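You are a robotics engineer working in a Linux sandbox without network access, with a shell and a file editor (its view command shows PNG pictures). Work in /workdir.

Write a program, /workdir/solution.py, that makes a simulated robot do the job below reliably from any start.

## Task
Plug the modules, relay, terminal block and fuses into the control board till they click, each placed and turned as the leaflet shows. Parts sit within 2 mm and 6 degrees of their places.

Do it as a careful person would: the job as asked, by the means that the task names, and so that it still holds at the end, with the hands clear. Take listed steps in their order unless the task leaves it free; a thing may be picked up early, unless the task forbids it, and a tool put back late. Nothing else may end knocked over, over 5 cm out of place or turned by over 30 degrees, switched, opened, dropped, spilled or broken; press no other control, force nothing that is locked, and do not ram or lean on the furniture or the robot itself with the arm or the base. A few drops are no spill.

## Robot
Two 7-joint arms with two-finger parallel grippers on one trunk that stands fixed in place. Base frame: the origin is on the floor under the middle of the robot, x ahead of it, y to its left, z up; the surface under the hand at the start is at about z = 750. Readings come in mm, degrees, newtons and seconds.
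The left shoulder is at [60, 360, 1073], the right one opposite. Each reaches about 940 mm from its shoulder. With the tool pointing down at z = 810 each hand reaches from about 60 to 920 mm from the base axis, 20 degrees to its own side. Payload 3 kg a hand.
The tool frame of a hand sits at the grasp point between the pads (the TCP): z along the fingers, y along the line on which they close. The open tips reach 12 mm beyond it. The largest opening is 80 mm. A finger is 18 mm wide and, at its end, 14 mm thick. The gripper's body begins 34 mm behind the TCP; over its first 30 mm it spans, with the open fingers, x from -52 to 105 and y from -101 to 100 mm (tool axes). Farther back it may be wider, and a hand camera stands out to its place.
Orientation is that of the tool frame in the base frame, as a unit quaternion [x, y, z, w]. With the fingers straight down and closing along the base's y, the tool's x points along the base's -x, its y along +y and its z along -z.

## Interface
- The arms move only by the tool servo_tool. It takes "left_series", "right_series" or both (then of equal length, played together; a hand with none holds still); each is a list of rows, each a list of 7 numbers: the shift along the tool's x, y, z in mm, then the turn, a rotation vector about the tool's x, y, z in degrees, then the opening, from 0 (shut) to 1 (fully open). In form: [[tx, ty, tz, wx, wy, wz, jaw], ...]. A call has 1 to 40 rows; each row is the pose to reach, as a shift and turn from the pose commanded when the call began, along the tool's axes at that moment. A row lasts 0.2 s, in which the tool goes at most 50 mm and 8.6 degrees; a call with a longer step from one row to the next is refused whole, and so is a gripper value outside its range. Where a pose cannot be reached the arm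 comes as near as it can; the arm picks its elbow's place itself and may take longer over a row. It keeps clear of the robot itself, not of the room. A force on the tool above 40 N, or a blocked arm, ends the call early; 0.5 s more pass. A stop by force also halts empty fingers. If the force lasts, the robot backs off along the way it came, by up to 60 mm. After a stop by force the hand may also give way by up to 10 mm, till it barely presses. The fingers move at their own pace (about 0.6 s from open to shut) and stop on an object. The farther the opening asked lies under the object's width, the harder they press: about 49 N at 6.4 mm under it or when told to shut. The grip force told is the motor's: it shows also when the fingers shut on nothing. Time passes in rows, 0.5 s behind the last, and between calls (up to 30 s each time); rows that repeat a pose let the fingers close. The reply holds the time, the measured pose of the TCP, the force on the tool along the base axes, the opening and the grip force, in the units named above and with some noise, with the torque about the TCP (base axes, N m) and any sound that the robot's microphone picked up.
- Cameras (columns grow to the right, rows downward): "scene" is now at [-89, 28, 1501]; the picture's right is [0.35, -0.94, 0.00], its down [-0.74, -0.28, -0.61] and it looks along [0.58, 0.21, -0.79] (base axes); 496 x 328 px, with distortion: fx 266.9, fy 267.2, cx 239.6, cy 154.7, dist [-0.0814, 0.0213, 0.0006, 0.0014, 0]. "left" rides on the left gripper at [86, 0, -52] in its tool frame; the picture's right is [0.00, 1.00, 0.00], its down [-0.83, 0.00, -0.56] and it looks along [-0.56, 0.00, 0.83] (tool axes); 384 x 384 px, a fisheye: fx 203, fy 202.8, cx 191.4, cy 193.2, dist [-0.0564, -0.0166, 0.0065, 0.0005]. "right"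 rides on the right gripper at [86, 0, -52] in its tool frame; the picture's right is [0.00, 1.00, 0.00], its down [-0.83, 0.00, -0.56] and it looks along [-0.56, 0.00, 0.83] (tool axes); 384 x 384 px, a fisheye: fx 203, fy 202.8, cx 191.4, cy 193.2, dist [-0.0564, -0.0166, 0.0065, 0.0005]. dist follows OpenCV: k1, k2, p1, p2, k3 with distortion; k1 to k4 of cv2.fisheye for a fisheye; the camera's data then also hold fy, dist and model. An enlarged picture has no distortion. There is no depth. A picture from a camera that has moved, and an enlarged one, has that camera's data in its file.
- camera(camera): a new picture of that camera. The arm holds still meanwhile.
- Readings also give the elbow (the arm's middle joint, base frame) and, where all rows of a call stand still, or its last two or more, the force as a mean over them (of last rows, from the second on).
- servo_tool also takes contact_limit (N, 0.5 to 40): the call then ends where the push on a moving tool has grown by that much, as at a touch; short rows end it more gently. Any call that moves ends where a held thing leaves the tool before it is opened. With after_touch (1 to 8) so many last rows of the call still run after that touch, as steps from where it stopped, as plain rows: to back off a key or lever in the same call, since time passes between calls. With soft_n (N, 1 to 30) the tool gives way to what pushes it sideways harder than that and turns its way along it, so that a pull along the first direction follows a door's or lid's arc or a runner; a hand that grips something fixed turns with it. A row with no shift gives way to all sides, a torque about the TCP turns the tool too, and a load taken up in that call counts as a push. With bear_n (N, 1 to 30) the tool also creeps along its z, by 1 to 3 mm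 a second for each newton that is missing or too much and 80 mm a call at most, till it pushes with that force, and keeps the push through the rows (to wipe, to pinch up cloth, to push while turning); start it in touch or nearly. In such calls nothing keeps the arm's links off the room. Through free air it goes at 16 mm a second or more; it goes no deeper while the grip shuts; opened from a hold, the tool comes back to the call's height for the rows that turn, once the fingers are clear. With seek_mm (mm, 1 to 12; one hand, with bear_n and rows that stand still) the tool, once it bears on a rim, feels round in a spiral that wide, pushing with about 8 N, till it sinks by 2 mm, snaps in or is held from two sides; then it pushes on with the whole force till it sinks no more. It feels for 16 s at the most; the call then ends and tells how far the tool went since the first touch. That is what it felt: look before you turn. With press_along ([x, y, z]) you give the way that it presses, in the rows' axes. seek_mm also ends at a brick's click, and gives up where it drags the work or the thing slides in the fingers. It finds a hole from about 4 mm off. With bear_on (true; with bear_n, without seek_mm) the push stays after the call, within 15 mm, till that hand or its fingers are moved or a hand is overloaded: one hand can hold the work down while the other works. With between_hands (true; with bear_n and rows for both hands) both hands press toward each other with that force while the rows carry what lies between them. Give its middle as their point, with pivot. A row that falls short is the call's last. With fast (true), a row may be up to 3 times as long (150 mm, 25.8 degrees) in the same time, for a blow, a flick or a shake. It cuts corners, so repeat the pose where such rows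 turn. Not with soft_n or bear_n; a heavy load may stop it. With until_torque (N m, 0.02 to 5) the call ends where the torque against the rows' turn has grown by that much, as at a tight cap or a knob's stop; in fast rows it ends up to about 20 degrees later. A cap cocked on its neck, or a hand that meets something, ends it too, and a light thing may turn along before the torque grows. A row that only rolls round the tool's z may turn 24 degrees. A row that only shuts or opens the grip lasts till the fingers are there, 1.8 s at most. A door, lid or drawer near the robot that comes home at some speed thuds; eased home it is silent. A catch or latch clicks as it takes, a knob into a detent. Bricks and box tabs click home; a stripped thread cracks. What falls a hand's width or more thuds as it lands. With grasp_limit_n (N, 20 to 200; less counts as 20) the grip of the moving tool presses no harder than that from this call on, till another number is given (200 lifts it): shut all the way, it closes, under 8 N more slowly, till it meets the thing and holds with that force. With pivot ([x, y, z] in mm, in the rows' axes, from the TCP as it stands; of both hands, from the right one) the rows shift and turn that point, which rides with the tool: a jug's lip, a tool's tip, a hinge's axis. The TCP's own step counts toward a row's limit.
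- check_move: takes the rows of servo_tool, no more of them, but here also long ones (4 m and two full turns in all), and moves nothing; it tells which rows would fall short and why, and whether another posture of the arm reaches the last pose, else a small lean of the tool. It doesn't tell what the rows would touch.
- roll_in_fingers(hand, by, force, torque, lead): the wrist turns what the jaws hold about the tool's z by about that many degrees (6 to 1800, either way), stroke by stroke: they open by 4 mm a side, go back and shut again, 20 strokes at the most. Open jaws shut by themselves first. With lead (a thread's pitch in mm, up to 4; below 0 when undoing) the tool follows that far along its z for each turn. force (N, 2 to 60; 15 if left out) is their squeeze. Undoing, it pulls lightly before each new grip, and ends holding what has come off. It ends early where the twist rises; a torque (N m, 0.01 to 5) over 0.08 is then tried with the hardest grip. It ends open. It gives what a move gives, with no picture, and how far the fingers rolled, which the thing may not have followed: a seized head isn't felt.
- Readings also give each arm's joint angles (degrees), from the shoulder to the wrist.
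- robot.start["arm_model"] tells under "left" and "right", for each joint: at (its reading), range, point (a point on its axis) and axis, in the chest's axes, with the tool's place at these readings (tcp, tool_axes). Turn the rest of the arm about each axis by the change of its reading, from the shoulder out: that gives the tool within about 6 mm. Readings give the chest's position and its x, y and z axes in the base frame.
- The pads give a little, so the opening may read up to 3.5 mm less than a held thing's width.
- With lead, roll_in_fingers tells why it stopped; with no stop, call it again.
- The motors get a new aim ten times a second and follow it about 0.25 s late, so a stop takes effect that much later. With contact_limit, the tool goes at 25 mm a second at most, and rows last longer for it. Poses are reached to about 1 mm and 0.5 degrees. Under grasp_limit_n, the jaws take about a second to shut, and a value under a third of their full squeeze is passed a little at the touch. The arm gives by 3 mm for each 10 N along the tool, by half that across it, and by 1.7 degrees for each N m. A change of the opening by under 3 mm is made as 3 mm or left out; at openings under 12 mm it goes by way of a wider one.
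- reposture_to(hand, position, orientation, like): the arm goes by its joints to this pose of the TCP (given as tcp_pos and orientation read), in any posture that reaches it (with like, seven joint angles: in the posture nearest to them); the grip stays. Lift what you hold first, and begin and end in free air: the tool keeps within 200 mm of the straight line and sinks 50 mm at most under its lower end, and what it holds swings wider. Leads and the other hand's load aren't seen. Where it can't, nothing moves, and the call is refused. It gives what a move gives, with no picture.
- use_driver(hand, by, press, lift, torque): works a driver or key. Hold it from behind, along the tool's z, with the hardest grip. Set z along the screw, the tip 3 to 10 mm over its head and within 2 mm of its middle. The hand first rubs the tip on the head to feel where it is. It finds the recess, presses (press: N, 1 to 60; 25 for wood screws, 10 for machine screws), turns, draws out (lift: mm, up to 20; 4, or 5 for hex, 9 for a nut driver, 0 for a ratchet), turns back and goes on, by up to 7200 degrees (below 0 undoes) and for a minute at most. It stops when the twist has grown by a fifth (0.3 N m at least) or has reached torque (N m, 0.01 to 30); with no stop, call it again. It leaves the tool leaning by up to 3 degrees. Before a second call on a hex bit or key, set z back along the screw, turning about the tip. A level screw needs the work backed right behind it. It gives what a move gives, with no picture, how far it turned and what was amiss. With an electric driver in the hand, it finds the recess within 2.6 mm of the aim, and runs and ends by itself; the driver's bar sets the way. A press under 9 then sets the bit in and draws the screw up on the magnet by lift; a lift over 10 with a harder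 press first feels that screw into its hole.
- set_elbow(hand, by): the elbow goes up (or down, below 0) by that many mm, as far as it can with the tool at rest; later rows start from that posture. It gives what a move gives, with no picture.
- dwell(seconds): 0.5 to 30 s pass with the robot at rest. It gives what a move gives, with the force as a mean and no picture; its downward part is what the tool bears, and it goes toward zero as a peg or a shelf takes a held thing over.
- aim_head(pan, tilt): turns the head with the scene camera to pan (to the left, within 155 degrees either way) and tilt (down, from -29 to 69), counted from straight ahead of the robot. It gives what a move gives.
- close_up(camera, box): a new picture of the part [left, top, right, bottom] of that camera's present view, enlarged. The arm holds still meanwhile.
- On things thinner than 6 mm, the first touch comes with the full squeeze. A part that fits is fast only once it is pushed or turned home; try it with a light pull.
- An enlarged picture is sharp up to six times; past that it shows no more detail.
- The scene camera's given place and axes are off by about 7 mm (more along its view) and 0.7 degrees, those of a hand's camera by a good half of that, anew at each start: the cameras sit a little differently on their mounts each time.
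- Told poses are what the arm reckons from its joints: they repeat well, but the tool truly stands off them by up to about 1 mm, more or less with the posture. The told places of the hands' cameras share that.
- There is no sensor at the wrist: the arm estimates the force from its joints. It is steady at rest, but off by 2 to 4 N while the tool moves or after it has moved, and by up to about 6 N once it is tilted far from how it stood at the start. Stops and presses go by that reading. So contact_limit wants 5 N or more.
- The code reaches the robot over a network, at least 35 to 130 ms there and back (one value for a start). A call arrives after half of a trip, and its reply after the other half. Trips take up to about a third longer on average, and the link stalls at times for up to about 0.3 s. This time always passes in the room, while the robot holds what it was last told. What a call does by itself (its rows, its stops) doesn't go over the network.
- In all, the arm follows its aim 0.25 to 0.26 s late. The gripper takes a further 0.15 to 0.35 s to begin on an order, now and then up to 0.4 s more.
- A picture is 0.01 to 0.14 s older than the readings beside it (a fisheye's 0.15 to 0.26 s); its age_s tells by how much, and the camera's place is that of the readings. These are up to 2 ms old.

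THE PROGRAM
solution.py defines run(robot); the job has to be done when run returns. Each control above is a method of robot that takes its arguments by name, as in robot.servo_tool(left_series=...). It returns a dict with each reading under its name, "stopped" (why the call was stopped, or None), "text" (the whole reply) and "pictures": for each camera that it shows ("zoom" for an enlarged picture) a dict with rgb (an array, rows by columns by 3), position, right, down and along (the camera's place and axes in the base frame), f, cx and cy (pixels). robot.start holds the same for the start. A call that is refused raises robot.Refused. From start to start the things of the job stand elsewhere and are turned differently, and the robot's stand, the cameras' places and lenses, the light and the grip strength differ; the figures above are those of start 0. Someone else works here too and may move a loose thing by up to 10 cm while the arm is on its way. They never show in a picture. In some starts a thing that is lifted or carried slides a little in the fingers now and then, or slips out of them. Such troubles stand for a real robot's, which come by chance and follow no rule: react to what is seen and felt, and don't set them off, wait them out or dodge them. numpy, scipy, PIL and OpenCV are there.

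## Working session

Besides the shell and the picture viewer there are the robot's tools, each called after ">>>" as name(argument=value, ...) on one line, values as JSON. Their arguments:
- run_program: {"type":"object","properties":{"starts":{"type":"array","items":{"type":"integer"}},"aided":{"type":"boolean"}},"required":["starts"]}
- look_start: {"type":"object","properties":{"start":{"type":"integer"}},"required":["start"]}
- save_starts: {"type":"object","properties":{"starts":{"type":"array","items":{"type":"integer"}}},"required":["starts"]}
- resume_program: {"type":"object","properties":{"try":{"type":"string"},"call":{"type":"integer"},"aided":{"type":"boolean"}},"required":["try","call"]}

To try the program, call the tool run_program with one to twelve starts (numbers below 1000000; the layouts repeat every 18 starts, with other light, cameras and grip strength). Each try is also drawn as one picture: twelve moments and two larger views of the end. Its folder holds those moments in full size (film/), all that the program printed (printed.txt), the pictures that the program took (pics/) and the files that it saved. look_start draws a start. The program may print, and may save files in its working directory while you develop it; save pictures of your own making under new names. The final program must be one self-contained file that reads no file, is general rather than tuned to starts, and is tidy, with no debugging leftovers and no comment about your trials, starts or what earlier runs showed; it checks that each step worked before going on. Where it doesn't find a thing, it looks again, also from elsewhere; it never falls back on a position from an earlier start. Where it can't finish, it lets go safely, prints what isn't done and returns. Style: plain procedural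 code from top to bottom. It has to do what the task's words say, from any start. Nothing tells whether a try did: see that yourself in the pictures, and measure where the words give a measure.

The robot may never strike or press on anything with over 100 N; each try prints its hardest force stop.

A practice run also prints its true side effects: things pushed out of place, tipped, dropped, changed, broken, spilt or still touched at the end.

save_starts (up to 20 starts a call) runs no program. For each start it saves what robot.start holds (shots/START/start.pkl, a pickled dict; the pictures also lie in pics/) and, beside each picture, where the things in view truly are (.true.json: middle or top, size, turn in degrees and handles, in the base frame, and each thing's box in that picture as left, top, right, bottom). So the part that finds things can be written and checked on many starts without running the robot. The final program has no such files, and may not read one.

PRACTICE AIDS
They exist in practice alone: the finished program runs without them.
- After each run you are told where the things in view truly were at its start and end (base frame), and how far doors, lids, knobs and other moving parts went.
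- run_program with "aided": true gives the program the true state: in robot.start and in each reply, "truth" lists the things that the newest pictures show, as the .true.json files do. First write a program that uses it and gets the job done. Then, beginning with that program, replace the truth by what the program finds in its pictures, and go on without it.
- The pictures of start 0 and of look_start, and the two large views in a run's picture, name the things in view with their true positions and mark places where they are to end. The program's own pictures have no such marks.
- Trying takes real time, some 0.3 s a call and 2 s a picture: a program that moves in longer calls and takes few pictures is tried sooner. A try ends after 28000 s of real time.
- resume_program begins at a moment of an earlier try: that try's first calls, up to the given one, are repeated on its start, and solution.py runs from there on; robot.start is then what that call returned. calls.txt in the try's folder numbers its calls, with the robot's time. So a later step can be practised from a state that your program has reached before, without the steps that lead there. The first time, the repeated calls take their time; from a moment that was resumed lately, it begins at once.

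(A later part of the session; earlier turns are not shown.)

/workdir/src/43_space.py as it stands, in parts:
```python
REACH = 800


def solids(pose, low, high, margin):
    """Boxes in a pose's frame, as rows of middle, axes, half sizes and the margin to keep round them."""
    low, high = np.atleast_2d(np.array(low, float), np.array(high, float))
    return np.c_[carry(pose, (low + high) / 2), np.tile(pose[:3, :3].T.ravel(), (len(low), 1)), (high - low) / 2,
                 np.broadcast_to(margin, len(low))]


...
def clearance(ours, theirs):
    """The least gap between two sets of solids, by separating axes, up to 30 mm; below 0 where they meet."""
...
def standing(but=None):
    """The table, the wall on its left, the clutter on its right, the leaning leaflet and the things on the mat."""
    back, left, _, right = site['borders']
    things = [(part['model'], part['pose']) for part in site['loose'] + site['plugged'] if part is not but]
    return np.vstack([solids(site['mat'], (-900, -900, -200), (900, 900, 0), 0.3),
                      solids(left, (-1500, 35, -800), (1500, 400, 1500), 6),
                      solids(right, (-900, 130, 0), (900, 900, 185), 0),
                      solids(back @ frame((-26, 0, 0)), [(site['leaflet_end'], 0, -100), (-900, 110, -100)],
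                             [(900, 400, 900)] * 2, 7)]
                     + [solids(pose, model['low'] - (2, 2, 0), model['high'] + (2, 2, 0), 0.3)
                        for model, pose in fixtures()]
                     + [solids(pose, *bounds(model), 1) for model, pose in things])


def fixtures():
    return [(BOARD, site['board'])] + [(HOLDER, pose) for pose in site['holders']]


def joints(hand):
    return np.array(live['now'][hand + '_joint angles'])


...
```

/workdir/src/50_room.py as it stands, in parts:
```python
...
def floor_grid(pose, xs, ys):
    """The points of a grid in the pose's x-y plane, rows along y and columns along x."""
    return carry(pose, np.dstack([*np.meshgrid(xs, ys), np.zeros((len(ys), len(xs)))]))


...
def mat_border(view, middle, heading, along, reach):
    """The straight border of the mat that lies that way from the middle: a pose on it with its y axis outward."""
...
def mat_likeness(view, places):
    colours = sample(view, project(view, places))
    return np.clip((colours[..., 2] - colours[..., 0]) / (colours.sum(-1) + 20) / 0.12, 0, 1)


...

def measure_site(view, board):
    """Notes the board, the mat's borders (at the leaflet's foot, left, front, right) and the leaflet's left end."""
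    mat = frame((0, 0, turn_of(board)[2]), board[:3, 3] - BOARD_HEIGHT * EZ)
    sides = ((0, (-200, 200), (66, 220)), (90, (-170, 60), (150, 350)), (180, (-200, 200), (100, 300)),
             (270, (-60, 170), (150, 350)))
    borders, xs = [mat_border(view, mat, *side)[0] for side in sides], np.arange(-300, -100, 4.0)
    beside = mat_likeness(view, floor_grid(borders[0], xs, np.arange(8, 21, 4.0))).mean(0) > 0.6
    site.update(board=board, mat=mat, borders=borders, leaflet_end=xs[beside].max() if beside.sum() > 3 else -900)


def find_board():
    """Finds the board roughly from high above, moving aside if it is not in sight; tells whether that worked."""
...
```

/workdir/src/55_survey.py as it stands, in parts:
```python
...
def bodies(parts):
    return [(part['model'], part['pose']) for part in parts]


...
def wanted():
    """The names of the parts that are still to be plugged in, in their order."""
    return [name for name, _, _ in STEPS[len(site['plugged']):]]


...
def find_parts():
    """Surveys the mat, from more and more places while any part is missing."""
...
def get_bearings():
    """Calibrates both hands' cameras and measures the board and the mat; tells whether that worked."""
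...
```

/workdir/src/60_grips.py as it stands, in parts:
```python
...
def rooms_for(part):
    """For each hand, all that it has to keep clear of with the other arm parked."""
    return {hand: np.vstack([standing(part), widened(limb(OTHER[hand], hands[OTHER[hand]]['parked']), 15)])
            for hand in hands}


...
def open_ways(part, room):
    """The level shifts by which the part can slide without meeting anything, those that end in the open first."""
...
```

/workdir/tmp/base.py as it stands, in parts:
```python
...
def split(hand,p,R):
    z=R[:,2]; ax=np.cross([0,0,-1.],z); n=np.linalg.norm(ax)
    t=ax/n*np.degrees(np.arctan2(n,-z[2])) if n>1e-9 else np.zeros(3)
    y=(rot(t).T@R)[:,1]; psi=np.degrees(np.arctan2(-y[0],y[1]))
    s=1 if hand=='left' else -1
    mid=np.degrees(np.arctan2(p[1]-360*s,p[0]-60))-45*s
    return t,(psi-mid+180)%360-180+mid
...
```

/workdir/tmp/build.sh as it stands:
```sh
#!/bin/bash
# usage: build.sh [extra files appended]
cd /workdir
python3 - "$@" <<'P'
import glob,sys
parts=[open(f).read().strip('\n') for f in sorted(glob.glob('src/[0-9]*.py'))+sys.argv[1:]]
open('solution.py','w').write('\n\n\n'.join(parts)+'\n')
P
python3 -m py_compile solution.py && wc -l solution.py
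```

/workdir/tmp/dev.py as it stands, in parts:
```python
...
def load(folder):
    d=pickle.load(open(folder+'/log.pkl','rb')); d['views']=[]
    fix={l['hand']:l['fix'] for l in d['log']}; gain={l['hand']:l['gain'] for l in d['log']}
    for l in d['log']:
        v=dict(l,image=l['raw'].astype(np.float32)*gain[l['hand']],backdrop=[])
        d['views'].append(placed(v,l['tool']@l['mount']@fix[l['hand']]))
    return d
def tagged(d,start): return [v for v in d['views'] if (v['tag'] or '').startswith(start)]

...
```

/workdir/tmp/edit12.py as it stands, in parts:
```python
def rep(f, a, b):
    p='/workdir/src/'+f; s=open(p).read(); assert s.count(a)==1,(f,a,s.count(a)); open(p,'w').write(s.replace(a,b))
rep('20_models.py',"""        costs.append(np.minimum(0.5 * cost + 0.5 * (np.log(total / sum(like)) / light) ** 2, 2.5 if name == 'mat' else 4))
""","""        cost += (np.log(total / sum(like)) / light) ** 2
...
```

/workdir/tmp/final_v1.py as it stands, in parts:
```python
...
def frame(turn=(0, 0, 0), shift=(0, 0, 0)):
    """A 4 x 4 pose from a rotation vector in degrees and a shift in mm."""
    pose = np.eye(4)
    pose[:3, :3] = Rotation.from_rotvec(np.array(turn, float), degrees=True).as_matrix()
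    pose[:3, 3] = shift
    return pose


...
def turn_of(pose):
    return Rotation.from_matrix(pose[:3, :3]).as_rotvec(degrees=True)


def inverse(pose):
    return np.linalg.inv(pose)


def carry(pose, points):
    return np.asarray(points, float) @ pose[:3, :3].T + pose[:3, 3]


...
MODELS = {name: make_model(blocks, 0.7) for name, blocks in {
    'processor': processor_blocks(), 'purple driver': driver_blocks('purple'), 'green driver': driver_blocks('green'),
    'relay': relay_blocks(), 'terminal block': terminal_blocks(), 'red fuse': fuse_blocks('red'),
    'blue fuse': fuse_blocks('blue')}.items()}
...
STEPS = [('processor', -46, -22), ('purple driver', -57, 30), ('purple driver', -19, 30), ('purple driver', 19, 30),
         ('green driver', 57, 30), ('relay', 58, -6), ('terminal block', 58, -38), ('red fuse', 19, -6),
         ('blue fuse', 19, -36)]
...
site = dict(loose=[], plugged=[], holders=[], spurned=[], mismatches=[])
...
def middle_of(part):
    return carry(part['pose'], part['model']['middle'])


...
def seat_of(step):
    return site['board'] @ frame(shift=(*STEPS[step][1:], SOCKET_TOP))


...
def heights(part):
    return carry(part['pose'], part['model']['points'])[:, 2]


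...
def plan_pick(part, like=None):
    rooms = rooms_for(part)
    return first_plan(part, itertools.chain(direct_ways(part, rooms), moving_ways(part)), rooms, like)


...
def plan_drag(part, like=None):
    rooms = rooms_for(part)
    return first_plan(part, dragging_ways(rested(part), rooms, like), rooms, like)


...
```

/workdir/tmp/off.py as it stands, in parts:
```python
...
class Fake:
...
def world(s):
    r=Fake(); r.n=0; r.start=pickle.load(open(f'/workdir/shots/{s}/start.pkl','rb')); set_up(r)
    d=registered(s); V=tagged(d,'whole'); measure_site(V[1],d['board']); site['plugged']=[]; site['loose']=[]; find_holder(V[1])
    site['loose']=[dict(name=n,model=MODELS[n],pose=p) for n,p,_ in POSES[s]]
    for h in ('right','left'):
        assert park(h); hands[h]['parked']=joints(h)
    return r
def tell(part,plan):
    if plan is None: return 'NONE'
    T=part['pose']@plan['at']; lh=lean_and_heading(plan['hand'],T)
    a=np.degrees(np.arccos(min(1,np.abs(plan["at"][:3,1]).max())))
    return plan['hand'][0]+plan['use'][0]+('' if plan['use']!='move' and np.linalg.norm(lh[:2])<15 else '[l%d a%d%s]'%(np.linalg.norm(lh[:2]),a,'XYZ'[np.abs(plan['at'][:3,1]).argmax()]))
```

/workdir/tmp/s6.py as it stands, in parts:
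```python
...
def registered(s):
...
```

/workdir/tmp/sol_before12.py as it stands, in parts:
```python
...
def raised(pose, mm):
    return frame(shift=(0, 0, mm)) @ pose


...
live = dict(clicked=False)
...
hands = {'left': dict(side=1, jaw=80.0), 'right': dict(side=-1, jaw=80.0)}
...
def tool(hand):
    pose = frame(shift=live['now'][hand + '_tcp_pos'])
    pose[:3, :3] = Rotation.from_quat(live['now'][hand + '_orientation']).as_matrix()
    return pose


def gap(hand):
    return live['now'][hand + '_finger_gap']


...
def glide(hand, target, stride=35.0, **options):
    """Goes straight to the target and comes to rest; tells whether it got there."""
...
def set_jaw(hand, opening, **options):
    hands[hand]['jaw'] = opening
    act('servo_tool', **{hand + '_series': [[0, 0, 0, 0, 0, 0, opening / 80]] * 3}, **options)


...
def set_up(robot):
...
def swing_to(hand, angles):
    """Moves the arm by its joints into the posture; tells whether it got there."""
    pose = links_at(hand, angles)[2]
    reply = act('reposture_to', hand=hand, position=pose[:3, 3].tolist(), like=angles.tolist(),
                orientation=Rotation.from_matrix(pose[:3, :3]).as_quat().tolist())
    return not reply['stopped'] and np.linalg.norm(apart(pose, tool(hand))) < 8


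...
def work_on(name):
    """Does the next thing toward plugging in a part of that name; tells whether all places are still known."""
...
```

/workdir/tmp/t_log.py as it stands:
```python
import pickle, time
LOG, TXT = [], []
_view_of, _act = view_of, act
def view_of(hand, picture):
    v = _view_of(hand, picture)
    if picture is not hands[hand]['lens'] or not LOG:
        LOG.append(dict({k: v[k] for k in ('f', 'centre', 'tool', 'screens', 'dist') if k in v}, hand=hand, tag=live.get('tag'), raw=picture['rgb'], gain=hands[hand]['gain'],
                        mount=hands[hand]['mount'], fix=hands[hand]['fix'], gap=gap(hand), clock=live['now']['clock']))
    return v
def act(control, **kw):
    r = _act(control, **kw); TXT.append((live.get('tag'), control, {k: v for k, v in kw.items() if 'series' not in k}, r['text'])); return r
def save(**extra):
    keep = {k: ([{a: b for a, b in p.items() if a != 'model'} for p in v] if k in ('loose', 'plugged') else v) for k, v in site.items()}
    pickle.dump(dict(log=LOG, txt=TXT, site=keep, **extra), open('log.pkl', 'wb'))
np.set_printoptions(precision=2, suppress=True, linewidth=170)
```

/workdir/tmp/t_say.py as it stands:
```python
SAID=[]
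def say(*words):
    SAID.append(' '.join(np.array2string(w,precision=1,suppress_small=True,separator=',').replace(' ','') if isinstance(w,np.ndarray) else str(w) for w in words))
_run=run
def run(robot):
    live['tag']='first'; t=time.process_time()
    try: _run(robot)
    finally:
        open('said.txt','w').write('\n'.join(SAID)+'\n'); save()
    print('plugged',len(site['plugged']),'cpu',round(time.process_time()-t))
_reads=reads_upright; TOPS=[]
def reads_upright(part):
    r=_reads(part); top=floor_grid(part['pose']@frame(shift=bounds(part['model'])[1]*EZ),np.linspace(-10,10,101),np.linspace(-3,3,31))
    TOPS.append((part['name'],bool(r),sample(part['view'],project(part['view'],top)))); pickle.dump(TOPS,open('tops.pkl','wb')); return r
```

View /workdir/tmp/m90.png

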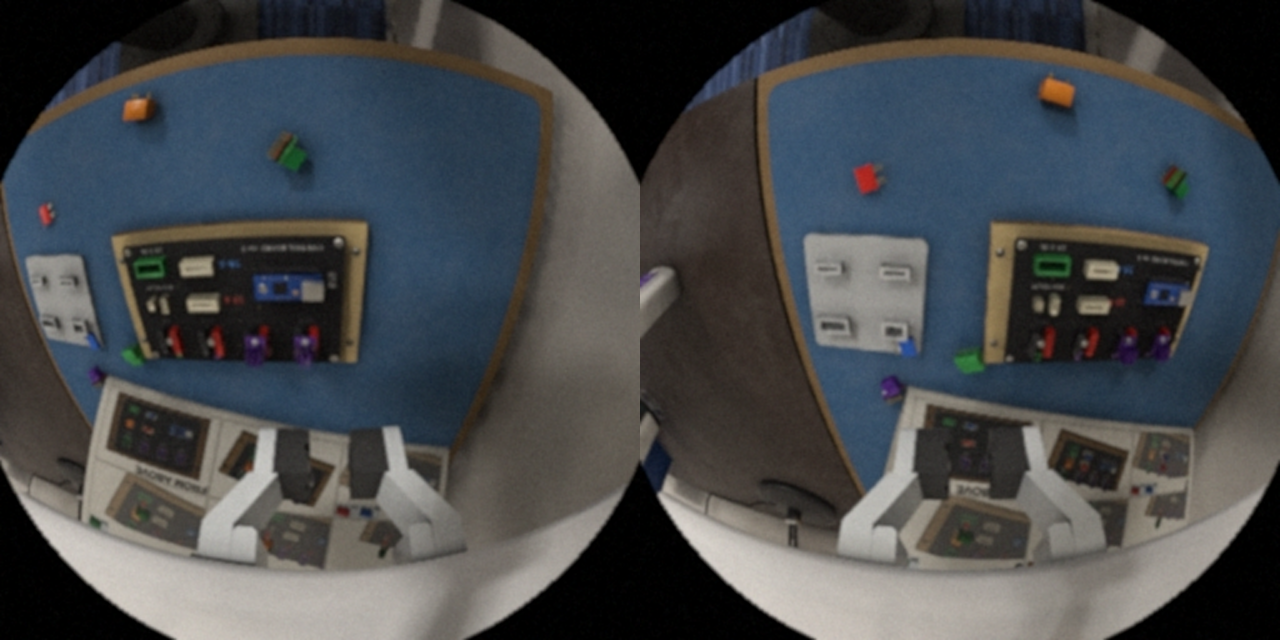

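```bash
cd /workdir; python3 - <<'EOF'
import json,glob
for s in (0,3,15):
  for f in glob.glob(f'/workdir/shots/{s}/pics/*scene.true.json'):
    d=json.load(open(f))
    for t in (d if isinstance(d,list) else d.get('things',d)):
        if any(k in t['name'] for k in ('leaflet','lamp')): print(s,t)
EOF
cat > tmp/k1.py <<'EOF'
exec(open('/workdir/tmp/off.py').read())
world(0)
print([ (carry(inverse(site['mat']),b[:3,3]).round(0).tolist()[:2], round(turn_of(b)[2])) for b in site['borders']], site['leaflet_end'], site['mat'][:3,3])
site['plugged']=[dict(name=n,model=MODELS[n],pose=seat_of(k)) for k,(n,_,_) in enumerate(STEPS[:3])]
keep=[p for p in site['loose'] if 'purple' not in p['name'] and p['name']!='processor']
M=MODELS['purple driver']
print('in leaflet frame',carry(inverse(site['borders'][0]),(594,144,759)))
for side in [(90,0,0),(-90,0,0),(0,90,0),(0,-90,0)]:
  row=[]
  for h in range(0,360,45):
    p=dict(name='purple driver',model=M,pose=frame((0,0,h))@frame(side))
    p['pose'][:3,3]+=np.array((594,144,site['mat'][2,3]+.3))-(*middle_of(p)[:2],heights(p).min())
    site['loose']=keep+[p]; plan=plan_pick(p)
    row.append(tell(p,plan) if plan else ('D' if plan_drag(p) else 'X'))
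  print(side,row,flush=True)
EOF
time python3 tmp/k1.py
```

```text
0 {'name': 'desk lamp', 'centre': [851.0, -150.0, 978.0], 'size': [170.0, 374.0, 456.0], 'yaw': -60.0, 'tilt': 0, 'foot_top_z': [750.0, 1206.0], 'box': [329, 55, 370, 109]}
0 {'name': 'control board leaflet', 'centre': [746.0, 334.0, 885.0], 'size': [420.0, 193.0, 265.0], 'yaw': -107.0, 'tilt': 0, 'foot_top_z': [752.0, 1017.0], 'box': [192, 20, 297, 134]}
15 {'name': 'control board leaflet', 'centre': [656.0, 424.0, 885.0], 'size': [420.0, 193.0, 265.0], 'yaw': -99.0, 'tilt': 0, 'foot_top_z': [752.0, 1017.0], 'box': [180, 24, 291, 135]}
15 {'name': 'desk lamp', 'centre': [801.0, -50.0, 978.0], 'size': [170.0, 374.0, 456.0], 'yaw': -60.0, 'tilt': 0, 'foot_top_z': [750.0, 1206.0], 'box': [319, 14, 424, 112]}
[([39.0, 136.0], -106), ([-233.0, 4.0], -1), ([-0.0, -185.0], 90), ([265.0, -0.0], 180)] -900 [497. 330. 752.]
in leaflet frame [152.06   3.51   7.  ]
(90, 0, 0) ['X', 'X', 'X', 'X', 'X', 'X', 'X', 'X']
(-90, 0, 0) ['X', 'X', 'X', 'X', 'X', 'X', 'X', 'X']
(0, 90, 0) ['X', 'X', 'X', 'X', 'X', 'X', 'X', 'X']
(0, -90, 0) ['X', 'X', 'X', 'X', 'X', 'X', 'X', 'X']
real	8m57.026s
user	8m55.937s
sys	0m0.131s
```

```bash
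cd /workdir && cat > tmp/k2.py <<'EOF'
exec(open('/workdir/tmp/off.py').read())
import json,glob
def middle(view,foot):
    xs=np.arange(-450,451,2.0)
    mat=mat_likeness(view,floor_grid(foot@frame((64,0,0)),xs,np.arange(5,18,4.0))).mean(0)
    window=np.r_[np.ones(12),-np.ones(211),np.ones(12)]
    sc=np.convolve(mat,window,'valid')
    return xs[117+sc.argmax()],sc.max()
for s in range(18):
    T=[t for f in glob.glob(f'/workdir/shots/{s}/pics/*.true.json') for t in (lambda d:d if isinstance(d,list) else d.get('things',d))(json.load(open(f))) if 'leaflet' in t['name']]
    r=Fake(); r.start=pickle.load(open(f'/workdir/shots/{s}/start.pkl','rb')); set_up(r)
    d=registered(s); V=tagged(d,'whole'); out=[]
    for v in V[:2]:
        measure_site(v,d['board']); f=site['borders'][0]; m,sc=middle(v,f)
        out.append((m,round(sc),site['leaflet_end'],carry(inverse(f),T[0]['centre']).round(0).tolist()[:2] if T else None, carry(inverse(site['mat']),carry(f,(m,0,0))).round(0).tolist()[:2]))
    print(s,*out,flush=True)
EOF
python3 tmp/k2.py; grep -n "leaflet_end" src/*.py
```

```text
0 (np.float64(-70.0), 11, -900, [-72.0, 97.0], [-28.0, 155.0]) (np.float64(-72.0), 12, -900, [-72.0, 97.0], [-30.0, 155.0])
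1 (np.float64(-14.0), 20, np.float64(-236.0), None, [13.0, 153.0]) (np.float64(-10.0), 21, np.float64(-240.0), None, [17.0, 152.0])
2 (np.float64(-10.0), 11, -900, None, [-10.0, 157.0]) (np.float64(-6.0), 12, -900, None, [-9.0, 157.0])
3 (np.float64(-34.0), 11, -900, None, [-20.0, 159.0]) (np.float64(-30.0), 12, -900, None, [-19.0, 159.0])
4 (np.float64(10.0), 17, np.float64(-212.0), None, [10.0, 145.0]) (np.float64(12.0), 17, -900, None, [12.0, 145.0])
5 (np.float64(-18.0), 11, -900, None, [-16.0, 125.0]) (np.float64(-18.0), 11, -900, None, [-16.0, 125.0])
6 (np.float64(62.0), 12, np.float64(-152.0), [64.0, 97.0], [48.0, 139.0]) (np.float64(58.0), 11, np.float64(-164.0), [60.0, 98.0], [46.0, 138.0])
7 (np.float64(-28.0), 11, -900, None, [-26.0, 121.0]) (np.float64(-28.0), 12, -900, None, [-26.0, 119.0])
8 (np.float64(42.0), 12, np.float64(-176.0), [42.0, 97.0], [42.0, 107.0]) (np.float64(42.0), 13, np.float64(-184.0), [42.0, 99.0], [42.0, 105.0])
9 (np.float64(16.0), 19, np.float64(-204.0), None, [-1.0, 136.0]) (np.float64(16.0), 13, -900, None, [-1.0, 136.0])
10 (np.float64(-6.0), 20, np.float64(-228.0), None, [7.0, 151.0]) (np.float64(-4.0), 17, -900, None, [9.0, 151.0])
11 (np.float64(-8.0), 17, np.float64(-232.0), [-10.0, 97.0], [6.0, 113.0]) (np.float64(-4.0), 16, -900, [-6.0, 98.0], [8.0, 113.0])
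12 (np.float64(42.0), 20, np.float64(-176.0), [42.0, 98.0], [19.0, 136.0]) (np.float64(48.0), 22, np.float64(-180.0), [46.0, 97.0], [22.0, 138.0])
13 (np.float64(44.0), 21, np.float64(-172.0), [43.0, 97.0], [17.0, 131.0]) (np.float64(44.0), 22, np.float64(-180.0), [43.0, 99.0], [17.0, 129.0])
14 (np.float64(-6.0), 11, -900, None, [-4.0, 131.0]) (np.float64(-2.0), 13, -900, None, [-2.0, 131.0])
15 (np.float64(-24.0), 15, -900, [-27.0, 96.0], [-6.0, 113.0]) (np.float64(-24.0), 12, -900, [-27.0, 96.0], [-6.0, 113.0])
16 (np.float64(-24.0), 11, -900, [-27.0, 98.0], [-24.0, 155.0]) (np.float64(-24.0), 12, -900, [-27.0, 98.0], [-24.0, 155.0])
17 (np.float64(44.0), 11, np.float64(-172.0), [46.0, 97.0], [34.0, 144.0]) (np.float64(46.0), 16, np.float64(-180.0), [46.0, 97.0], [36.0, 144.0])
src/43_space.py:66:                      solids(back @ frame((-26, 0, 0)), [(site['leaflet_end'], 0, -100), (-900, 110, -100)],
src/50_room.py:75:    site.update(board=board, mat=mat, borders=borders, leaflet_end=xs[beside].max() if beside.sum() > 3 else -900)
src/55_survey.py:71:    beside = carry(inverse(site['borders'][0]), places)[..., 0] < site['leaflet_end']
```

```bash
cd /workdir && cat > tmp/edit12b.py <<'EOF'
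exec(open('/workdir/tmp/edit12.py').read().split("rep('20_models")[0])
rep('50_room.py','''def measure_site(view, board):
    """Notes the board, the mat's borders (at the leaflet's foot, left, front, right) and the leaflet's left end."""
''','''def leaflet_ends(view, foot):
    """Where along its foot the leaflet ends on the left and on the right; far out if no end shows against the mat."""
    xs = np.arange(-450, 451, 2.0)
    on_mat = mat_likeness(view, floor_grid(foot @ frame((90 - LEAFLET_LEAN, 0, 0)), xs, (5, 9, 13, 17))).mean(0)
    pattern = np.r_[np.ones(12), -np.ones(LEAFLET_WIDTH // 2 + 1), np.ones(12)]
    fit = np.convolve(on_mat, pattern, 'valid')
    half = LEAFLET_WIDTH / 2 + 2 if fit.max() > 6 else 900
    return xs[fit.argmax() + len(pattern) // 2] + np.array([-half, half])


def measure_site(view, board):
    """Notes the board, the mat's borders (at the leaflet's foot, left, front, right) and the leaflet's ends."""
''')
rep('50_room.py','''    borders, xs = [mat_border(view, mat, *side)[0] for side in sides], np.arange(-300, -100, 4.0)
    beside = mat_likeness(view, floor_grid(borders[0], xs, np.arange(8, 21, 4.0))).mean(0) > 0.6
    site.update(board=board, mat=mat, borders=borders, leaflet_end=xs[beside].max() if beside.sum() > 3 else -900)
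''','''    borders = [mat_border(view, mat, *side)[0] for side in sides]
    site.update(board=board, mat=mat, borders=borders, leaflet_ends=leaflet_ends(view, borders[0]))
''')
rep('43_space.py',"REACH = 800\n","REACH = 800\nLEAFLET_WIDTH, LEAFLET_LEAN = 420, 26\n")
rep('43_space.py',"""    back, left, _, right = site['borders']
""","""    (back, left, _, right), ends = site['borders'], site['leaflet_ends']
""")
rep('43_space.py',"""                      solids(back @ frame((-26, 0, 0)), [(site['leaflet_end'], 0, -100), (-900, 110, -100)],
                             [(900, 400, 900)] * 2, 7)]
""","""                      solids(back @ frame((-LEAFLET_LEAN, 0, 0)), [(ends[0], 0, -100), (-900, 110, -100)],
                             [(ends[1], 400, 900), (900, 400, 900)], 7)]
""")
rep('55_survey.py',"""    beside = carry(inverse(site['borders'][0]), places)[..., 0] < site['leaflet_end']
""","""    along, ends = carry(inverse(site['borders'][0]), places)[..., 0], site['leaflet_ends']
    beside = (along < ends[0] - 6) | (along > ends[1] + 6)
""")
EOF
python3 tmp/edit12b.py && tmp/build.sh && sed -n 1,12p tmp/s6.py && sed -i "s/site\['leaflet_end'\]/site['leaflet_ends']/" tmp/k1.py && sed -i "s/'leaflet_end'/'leaflet_ends'/" tmp/t_go.py && nproc && time python3 tmp/k1.py
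```

```text
1944 solution.py
exec(open('/workdir/tmp/dev.py').read())
from multiprocessing import Pool
B,HP=pickle.load(open('/workdir/tmp/boards.pkl','rb'))
def registered(s):
    d=data(s); ref=frame((0,0,-90),np.r_[np.round((B[s][:2,3]-[497,330])/50)*50+[497,330],769])
    for n in '01':
        b=align(BOARD,B[s],tagged(d,'board'+n),(2,1.5,1,.7,.5),True)[0]; c=ref@inverse(b)
        for k,v in enumerate(d['views']):
            if (v['tag'] or ' ').split()[0][-1]==n:
                d['views'][k]=dict(placed(v,c@v['pose']),screens=[(c@p,a,b_) for p,a,b_ in v['screens']],backdrop=[(BOARD,ref)])
    d['board']=ref
    return d
2
[([39.0, 136.0], -106), ([-233.0, 4.0], -1), ([-0.0, -185.0], 90), ([265.0, -0.0], 180)] [-284.  140.] [497. 330. 752.]
in leaflet frame [152.06   3.51   7.  ]
(90, 0, 0) ['rm[l25 a20X]', 'lm[l42 a0Z]', 'lm[l42 a30X]', 'lm[l42 a0X]', 'lm[l42 a40X]', 'lm[l43 a0Z]', 'lm[l42 a19X]', 'rm[l25 a0X]']
(-90, 0, 0) ['lm[l42 a40X]', 'lm[l42 a0Z]', 'lm[l42 a19X]', 'rm[l25 a0X]', 'rm[l25 a19X]', 'lm[l43 a0Z]', 'lm[l42 a30X]', 'lm[l43 a0X]']
(0, 90, 0) ['lm[l42 a29Y]', 'lm[l42 a0Y]', 'rm[l25 a40Y]', 'lm[l42 a0Z]', 'rm[l25 a29Y]', 'rm[l25 a0Y]', 'rm[l25 a19Y]', 'lm[l42 a0Z]']
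(0, -90, 0) ['lm[l42 a19Y]', 'rm[l25 a0Y]', 'rm[l14 a19Y]', 'lm[l42 a0Z]', 'lm[l43 a30Y]', 'lm[l42 a0Y]', 'lm[l43 a40Y]', 'lm[l42 a0Z]']
real	1m29.363s
user	1m28.554s
sys	0m0.111s
```

```bash
cd /workdir && cat > tmp/k3.py <<'EOF'
exec(open('/workdir/tmp/off.py').read())
N=int(sys.argv[1]); out=sys.argv[2]
def drop(name,x,y,rng):
    M=MODELS[name]
    for _ in range(6):
        side=[(90,0,0),(-90,0,0),(0,90,0),(0,-90,0)][rng.integers(2 if 'fuse' in name or 'term' in name else 4)]
        if name=='processor': side=[(0,0,0),(180,0,0)][rng.integers(2)]
        p=dict(name=name,model=M,pose=frame((0,0,rng.uniform(0,360)))@frame(side))
        base=17 if abs(x)<85 and abs(y)<55 else 0
        h=carry(inverse(site['holders'][0]),carry(site['mat'],(x,y,0))) if site['holders'] else (99,99)
        if abs(h[0])<48 and abs(h[1])<52: base=4.8
        p['pose'][:3,3]+=carry(site['mat'],(x,y,base+0.3))-(*middle_of(p)[:2],heights(p).min())
        e=site['leaflet_ends']
        room=np.vstack([solids(pose,m['low'],m['high'],0) for m,pose in fixtures()+bodies(site['plugged'])]+[solids(site['borders'][1],(-1500,35,-800),(1500,400,1500),0),solids(site['borders'][0]@frame((-26,0,0)),(e[0],0,-100),(e[1],400,900),0)])
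        if clearance(solids(p['pose'],M['low'],M['high'],0),room)>=0: return p
def job(L):
    world(L); rng=np.random.default_rng(L); res=[]
    while len(res)<N:
        k=rng.integers(9); name=STEPS[k][0]
        site['loose']=[]; site['plugged']=[dict(name=n,model=MODELS[n],pose=seat_of(j)) for j,(n,_,_) in enumerate(STEPS[:k])]
        x,y=rng.uniform(-265,300),rng.uniform(-195,200)
        p=drop(name,x,y,rng)
        if p is None: continue
        site['loose']=[p]; plan=plan_pick(p)
        r={'give':'g','plug':'p','move':'m'}[plan['use']] if plan else 'D' if plan_drag(p) else 'X'
        c=middle_of(p); b=carry(inverse(site['borders'][0]),c); e=site['leaflet_ends']
        res.append((L,k,x,y,r,p['pose'],b[1],b[0]-e[0],b[0]-e[1],carry(inverse(site['borders'][1]),c)[1]))
    return res
with Pool(2) as p: R=sum(p.map(job,range(18),1),[])
pickle.dump(R,open(out,'wb'))
import collections; print(collections.Counter(r[4] for r in R))
for r in R:
    if r[4]=='X': print('L%d %-14s mat %4.0f %4.0f  behind foot %4.0f  from left end %4.0f right end %4.0f  wall-border %4.0f'%(r[0],STEPS[r[1]][0],r[2],r[3],*r[6:]))
EOF
time OMP_NUM_THREADS=1 OPENBLAS_NUM_THREADS=1 python3 tmp/k3.py 40 tmp/k3a.pkl > tmp/k3a.txt 2>&1; cat tmp/k3a.txt
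```

```text
Still running in the background as job /tmp/bash_jobs.1000/154eb728ea93 (pid 2452).
```

```bash
cd /workdir && cat tmp/k3a.txt | cut -c1-125
```

```text
Counter({'m': 433, 'g': 157, 'X': 67, 'D': 45, 'p': 18})
L0 purple driver  mat -246   93  behind foot -119  from left end   22 right end -402  wall-border   15
L0 processor      mat  289  183  behind foot  115  from left end  512 right end   88  wall-border -519
L0 purple driver  mat -249   89  behind foot -124  from left end   20 right end -404  wall-border   17
L0 blue fuse      mat  223  153  behind foot   68  from left end  456 right end   32  wall-border -453
L0 red fuse       mat -224    2  behind foot -200  from left end   68 right end -356  wall-border   -9
L0 purple driver  mat -251 -130  behind foot -336  from left end   78 right end -346  wall-border   16
L1 relay          mat -249  103  behind foot  -95  from left end  -41 right end -465  wall-border   20
L1 red fuse       mat -219  143  behind foot  -50  from left end  -18 right end -442  wall-border  -10
L1 processor      mat -246  -25  behind foot -221  from left end  -16 right end -440  wall-border   14
L2 red fuse       mat -191  127  behind foot  -27  from left end   29 right end -395  wall-border  -40
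L2 red fuse       mat    2  141  behind foot  -16  from left end  222 right end -202  wall-border -232
L3 red fuse       mat -234  -49  behind foot -222  from left end   12 right end -412  wall-border   -1
L3 purple driver  mat  215  186  behind foot   44  from left end  443 right end   19  wall-border -438
L3 processor      mat  230  185  behind foot   44  from left end  459 right end   35  wall-border -453
L4 blue fuse      mat  -22  117  behind foot  -28  from left end  178 right end -246  wall-border -209
L4 blue fuse      mat  282  172  behind foot   27  from left end  482 right end   58  wall-border -512
L4 purple driver  mat -241  166  behind foot   21  from left end  -41 right end -465  wall-border   11
L4 purple driver  mat -244  102  behind foot  -43  from left end  -44 right end -468  wall-border   13
L4 red fuse       mat    2  119  behind foot  -26  from left end  202 right end -222  wall-border -233
L4 blue fuse      mat -245 -131  behind foot -276  from left end  -45 right end -469  wall-border   10
L4 purple driver  mat  243  183  behind foot   38  from left end  443 right end   19  wall-border -472
L4 terminal block mat -251  198  behind foot   53  from left end  -51 right end -475  wall-border   21
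L4 purple driver  mat -249  161  behind foot   16  from left end  -49 right end -473  wall-border   19
L5 green driver   mat -251 -133  behind foot -263  from left end  -18 right end -442  wall-border   15
L5 processor      mat  239  180  behind foot   59  from left end  466 right end   42  wall-border -469
L5 red fuse       mat   46  112  behind foot  -12  from left end  274 right end -150  wall-border -277
L6 red fuse       mat -238 -113  behind foot -225  from left end  -93 right end -517  wall-border    3
L6 purple driver  mat -201  110  behind foot   -6  from left end  -37 right end -461  wall-border  -30
L6 purple driver  mat -218  140  behind foot   25  from left end  -51 right end -475  wall-border  -13
L6 blue fuse      mat -212  139  behind foot   24  from left end  -45 right end -469  wall-border  -19
L7 processor      mat -248 -146  behind foot -270  from left end   -5 right end -429  wall-border   12
L8 purple driver  mat -256 -123  behind foot -228  from left end  -86 right end -510  wall-border   23
L8 purple driver  mat -214   46  behind foot  -59  from left end  -44 right end -468  wall-border  -19
L8 green driver   mat  -36   14  behind foot  -91  from left end  134 right end -290  wall-border -197
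L8 terminal block mat -234   20  behind foot  -85  from left end  -64 right end -488  wall-border    1
L9 red fuse       mat -192   94  behind foot  -18  from left end   17 right end -407  wall-border  -38
L9 red fuse       mat -142  108  behind foot  -11  from left end   69 right end -355  wall-border  -88
L9 blue fuse      mat -222  122  behind foot   13  from left end  -10 right end -434  wall-border   -7
L10 green driver   mat -254  -41  behind foot -214  from left end  -33 right end -457  wall-border   19
L10 red fuse       mat -237  122  behind foot  -50  from left end  -31 right end -455  wall-border    8
L11 blue fuse      mat -246 -116  behind foot -254  from left end  -17 right end -441  wall-border    9
L11 red fuse       mat -193   97  behind foot  -37  from left end   14 right end -410  wall-border  -37
L11 terminal block mat -177  121  behind foot  -12  from left end   27 right end -397  wall-border  -51
L11 green driver   mat  264  121  behind foot   35  from left end  466 right end   42  wall-border -493
L11 blue fuse      mat  268  130  behind foot   44  from left end  469 right end   45  wall-border -496
L11 blue fuse      mat -256 -117  behind foot -256  from left end  -27 right end -451  wall-border   19
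L12 processor      mat -221   77  behind foot  -14  from left end  -39 right end -463  wall-border  -10
L12 purple driver  mat -219  149  behind foot   57  from left end  -22 right end -446  wall-border  -12
L12 red fuse       mat   14  115  behind foot  -21  from left end  200 right end -224  wall-border -245
L12 relay          mat -225  153  behind foot   62  from left end  -28 right end -452  wall-border   -5
L12 terminal block mat    6  117  behind foot  -17  from left end  193 right end -231  wall-border -237
L13 processor      mat -246  194  behind foot  118  from left end  -32 right end -456  wall-border   17
L13 processor      mat -251  -25  behind foot  -96  from left end  -82 right end -506  wall-border   17
L13 purple driver  mat -229   62  behind foot  -15  from left end  -43 right end -467  wall-border   -3
L14 processor      mat -254 -129  behind foot -260  from left end  -40 right end -464  wall-border   21
L15 terminal block mat  286  114  behind foot   46  from left end  501 right end   77  wall-border -519
L15 terminal block mat -251  123  behind foot  -29  from left end  -31 right end -455  wall-border   18
L15 relay          mat  275  161  behind foot   91  from left end  483 right end   59  wall-border -508
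L15 red fuse       mat  -15   84  behind foot  -30  from left end  208 right end -216  wall-border -218
L15 purple driver  mat -243   71  behind foot  -79  from left end  -15 right end -439  wall-border    9
L16 purple driver  mat -233  124  behind foot  -31  from left end    3 right end -421  wall-border    6
L16 processor      mat -246    6  behind foot -149  from left end  -10 right end -434  wall-border   16
L17 purple driver  mat -191  153  behind foot   25  from left end  -13 right end -437  wall-border  -37
L17 red fuse       mat   40    8  behind foot -135  from left end  206 right end -218  wall-border -272
L17 processor      mat -191  188  behind foot   60  from left end  -12 right end -436  wall-border  -35
L17 processor      mat -235   85  behind foot  -40  from left end  -62 right end -486  wall-border    5
L17 processor      mat  275  195  behind foot   34  from left end  454 right end   30  wall-border -501
```

```bash
cd /workdir && cat > tmp/k4.py <<'EOF'
exec(open('/workdir/tmp/off.py').read())
R=[r for r in pickle.load(open('/workdir/tmp/k3a.pkl','rb')) if r[4]=='X' and r[6]<0 and r[9]<12]
old=standing; SL=[0]
def standing(but=None):
    room=old(but); room[[1,3],15]-=SL[0]; return room
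def job(r):
    L,k=r[:2]; SL[0]=0; world(L); name=STEPS[k][0]
    site['plugged']=[dict(name=n,model=MODELS[n],pose=seat_of(j)) for j,(n,_,_) in enumerate(STEPS[:k])]
    p=dict(name=name,model=MODELS[name],pose=r[5]); site['loose']=[p]; out=[]
    for SL[0] in (3,6):
        plan=plan_pick(p) or plan_drag(p); out.append(tell(p,plan) if plan else 'X')
        if plan: break
    return 'L%d %-14s mat %4.0f %4.0f foot %4.0f wall %4.0f ways %d '%(L,name,r[2],r[3],r[6],r[9],len(open_ways(p,rooms_for(p)['left'])))+' '.join(out)
with Pool(2) as p:
    for l in p.imap(job,R): print(l,flush=True)
EOF
time OMP_NUM_THREADS=1 OPENBLAS_NUM_THREADS=1 timeout 570 python3 tmp/k4.py
```

```text
L0 red fuse       mat -224    2 foot -200 wall   -9 ways 6 X X
L1 red fuse       mat -219  143 foot  -50 wall  -10 ways 6 X X
L2 red fuse       mat -191  127 foot  -27 wall  -40 ways 6 ld[l39 a23X]
L2 red fuse       mat    2  141 foot  -16 wall -232 ways 6 X X
L3 red fuse       mat -234  -49 foot -222 wall   -1 ways 6 ld[l49 a9Z]
L4 blue fuse      mat  -22  117 foot  -28 wall -209 ways 6 X lm[l29 a20X]
L4 red fuse       mat    2  119 foot  -26 wall -233 ways 6 X X
L4 blue fuse      mat -245 -131 foot -276 wall   10 ways 6 X X
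L5 red fuse       mat   46  112 foot  -12 wall -277 ways 6 X X
L6 red fuse       mat -238 -113 foot -225 wall    3 ways 6 X ld[l50 a19X]
L6 purple driver  mat -201  110 foot   -6 wall  -30 ways 6 X X
L8 purple driver  mat -214   46 foot  -59 wall  -19 ways 6 X ld[l39 a14Y]
L8 green driver   mat  -36   14 foot  -91 wall -197 ways 0 X X
L8 terminal block mat -234   20 foot  -85 wall    1 ways 6 X X
L9 red fuse       mat -192   94 foot  -18 wall  -38 ways 6 X X
L9 red fuse       mat -142  108 foot  -11 wall  -88 ways 6 lm[l13 a0Z]
L10 red fuse       mat -237  122 foot  -50 wall    8 ways 6 X X
L11 blue fuse      mat -246 -116 foot -254 wall    9 ways 6 X X
L11 red fuse       mat -193   97 foot  -37 wall  -37 ways 6 X ld[l39 a21Z]
L11 terminal block mat -177  121 foot  -12 wall  -51 ways 6 X ld[l37 a36X]
L12 processor      mat -221   77 foot  -14 wall  -10 ways 6 X X
L12 red fuse       mat   14  115 foot  -21 wall -245 ways 6 X X
L12 terminal block mat    6  117 foot  -17 wall -237 ways 6 ld[l19 a26X]
L13 purple driver  mat -229   62 foot  -15 wall   -3 ways 6 X X
L15 red fuse       mat  -15   84 foot  -30 wall -218 ways 6 ld[l25 a48Z]
L15 purple driver  mat -243   71 foot  -79 wall    9 ways 6 X ld[l40 a27Z]
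L16 purple driver  mat -233  124 foot  -31 wall    6 ways 6 X X
L17 red fuse       mat   40    8 foot -135 wall -272 ways 0 X X
L17 processor      mat -235   85 foot  -40 wall    5 ways 6 X X
real	3m41.019s
user	7m8.294s
sys	0m0.922s
```

```bash
cd /workdir && python3 - <<'EOF'
exec(open('/workdir/tmp/edit12.py').read().split("rep('20_models")[0])
rep('43_space.py',"[(ends[1], 400, 900), (900, 400, 900)], 7)]","[(ends[1], 400, 900), (900, 400, 900)], (4, 7))]")
EOF
cat > tmp/t_go2.py <<'EOF'
# resume harness without a log: takes its bearings anew, then plugs in parts from FIRST up to LAST
START,FIRST,LAST=map(int,open('/workdir/tmp/go2.txt').read().split())
def run(robot):
    class R: start=pickle.load(open(f'/workdir/shots/{START}/start.pkl','rb'))
    set_up(R); home=joints('left')
    live.update(robot=robot,now=robot.start,tag='first')
    try:
        for h in ('right','left'): hands[h]['jaw']=gap(h)
        glide('left',raised(tool('left'),100)); set_jaw('left',80); set_jaw('right',80); print(swing_to('left',home), find_board(), get_bearings())
        site['plugged']=[dict(name=n,model=MODELS[n],pose=seat_of(j)) for j,(n,_,_) in enumerate(STEPS[:FIRST])]
        print(site['leaflet_ends'])
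        find_parts()
        for _ in range(8):
            say('=====',round(live['now']['clock']))
            if not work_on(wanted()[0]): find_parts()
            if len(site['plugged'])>=LAST: break
    finally:
        open('said.txt','w').write('\n'.join(SAID)+'\n'); save()
    print('plugged',len(site['plugged']))
EOF
echo "90 3 4" > tmp/go2.txt; tmp/build.sh tmp/t_log.py tmp/t_say.py tmp/t_go2.py
```

```text
1998 solution.py
```

>>> save_starts(starts=[90])

```text
shots/90: start.pkl, pics/000_scene.true.json, pics/000_right.true.json, pics/000_left.true.json
```

>>> resume_program(try="046_start90", call=258)

```text
start 90: the program ran to its end; ended at 567 s after 115 calls; force stops 1, the hardest at 40 N; side effects: none; picture: runs/048_start90/film.png
truly, at the start (base frame, mm): purple driver module middle [532.0, 489.0, 759.0], turned 51.0 degrees; purple driver module middle [444.0, 463.0, 759.0], turned -137.0 degrees; purple driver module middle [339.0, 137.0, 759.0], turned 132.0 degrees; green driver module middle [384.0, 377.0, 759.0], turned 56.0 degrees; processor module middle [348.0, 195.0, 760.0], turned 10.0 degrees; red blade fuse middle [401.0, 147.0, 754.0], turned 13.0 degrees; blue blade fuse middle [542.0, 162.0, 759.0], turned -171.0 degrees; orange relay middle [334.0, 270.0, 760.0], turned 79.0 degrees; terminal block middle [556.0, 218.0, 762.0], turned -66.0 degrees; glue bottle cap middle [470.0, -120.0, 901.0], turned -90.0 degrees; parts holder middle [496.0, 133.0, 759.0], turned -96.0 degrees; glue bottle middle [470.0, -120.0, 821.0], turned -90.0 degrees; control board leaflet middle [746.0, 335.0, 885.0], turned -107.0 degrees
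truly, at the end (base frame, mm): purple driver module middle [527.0, 311.0, 783.0], turned -90.0 degrees; purple driver module middle [527.0, 349.0, 783.0], turned -91.0 degrees; purple driver module middle [527.0, 387.0, 783.0], turned -90.0 degrees; green driver module middle [384.0, 377.0, 759.0], turned 56.0 degrees; processor module middle [475.0, 377.0, 780.0], turned -90.0 degrees; red blade fuse middle [401.0, 147.0, 754.0], turned 13.0 degrees; blue blade fuse middle [542.0, 162.0, 759.0], turned -171.0 degrees; orange relay middle [334.0, 270.0, 760.0], turned 79.0 degrees; terminal block middle [556.0, 218.0, 762.0], turned -66.0 degrees; parts holder middle [496.0, 133.0, 759.0], turned -96.0 degrees; control board leaflet middle [746.0, 335.0, 885.0], turned -107.0 degrees; glue bottle cap middle [470.0, -120.0, 901.0], turned -90.0 degrees; glue bottle middle [470.0, -120.0, 821.0], turned -90.0 degrees
True True True
[-272.  152.]
plugged 4
```

```bash
cd /workdir && cut -c1-170 runs/048_start90/said.txt | head -50
```

```text
board cost 1.23
board seen [3.3,-2.3,-0.9,0.2,0.1,-0.3] 0.82
board seen [0.7,0.6,-0.6,-0.1,-0.3,-0.] 0.93
board seen [0.,0.4,0.8,0.1,-0.2,-0.] 0.85
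survey 2 ['te', 're', 'pu', 'gr', 're', 'bl']
===== 416
plan right move [11.7,-22.1,0.,27.9] 20.3 [186.5,97.6,7.5]
locate [0.3,3.3,-0.5,-0.5,1.4,-0.2] m2.4 a0.71 low -0.2 tilt 99
plan right move [13.,-41.,0.,197.7] 20.8 [183.2,97.9,7.2]
locate [-0.3,0.3,0.4,1.1,-0.2,0.3] m2.5 a0.66 low -0.0 tilt 100
locate [-0.2,0.,0.,-0.6,0.7,-0.2] m2.5 a0.67 low 0.2 tilt 99
down [0.,-0.,0.3,0.,0.1,-0.4]  None
gap 19.5 20.3
set down [123.3,-122.7,20.6] 19.5 False
locate [-0.6,0.,-0.,0.2,-0.,0.3] m2.5 a0.69 low -0.2 tilt 100
===== 494
plan right give [0.4,0.6,0.,208.] 20.3 [119.1,-115.5,7.2]
locate [-0.1,-0.8,0.4,-0.6,-0.1,-0.2] m1.0 a0.62 low 0.3 tilt 100
locate [-0.2,0.2,-0.1,-0.2,0.2,-0.2] m1.3 a0.56 low 0.2 tilt 99
down [0.2,0.6,0.5,0.3,-0.3,-0.1]  None
gap 19.8 20.3
plan left plug [-54.8,0.1,0.,-0.2] 11.2 [108.,-70.,81.8]
locate [-0.4,-0.5,-0.8,0.4,-0.5,0.9] m2.4 a0.66 low 69.3 tilt 54
locate [-1.,0.3,0.5,-0.5,-0.7,0.6] m2.2 a0.65 low 69.7 tilt 55
down [-0.7,-0.4,0.5,-0.1,0.3,0.3]  None
gap 10.5 11.2
offered off [-1.4,-0.2,-0.2,-0.1,-1.2,1.5]
held [-0.1,0.1,0.1,-0.4,1.3,-0.1] a0.63 0
board [-1.4,0.9,0.5,-0.2,0.,-0.1] 0.95
felt [0.1,-0.2,4.5,-0.,-0.1,0.1]
press [-4.5,-1.3,11.9] [-0.2,-0.2,4.5] False None
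press [-0.7,-2.1,10.1] [-0.3,-0.3,2.1] False None
press [-1.9,-1.5,12.4] [-0.2,-0.3,0.1] True None
press [-4.1,-1.5,18.7] [-0.2,-0.3,0.1] True None
press [-7.,-1.,26.1] [-0.2,-0.3,0.1] True None
seek [0.1,-0.2,0.1,0.2,0.,0.1] True
locate [0.4,-0.3,0.2,-0.1,0.9,0.1] m2.5 a0.71 low 20.3 tilt 1
```

```bash
cd /workdir && python3 tmp/final.py | grep -v "{'k'}\|{'name'}"; cp solution.py tmp/final_v2.py
```

```text
shadows in make_model {'blocks', 'k'}
lines 1906 long [] say 0
```

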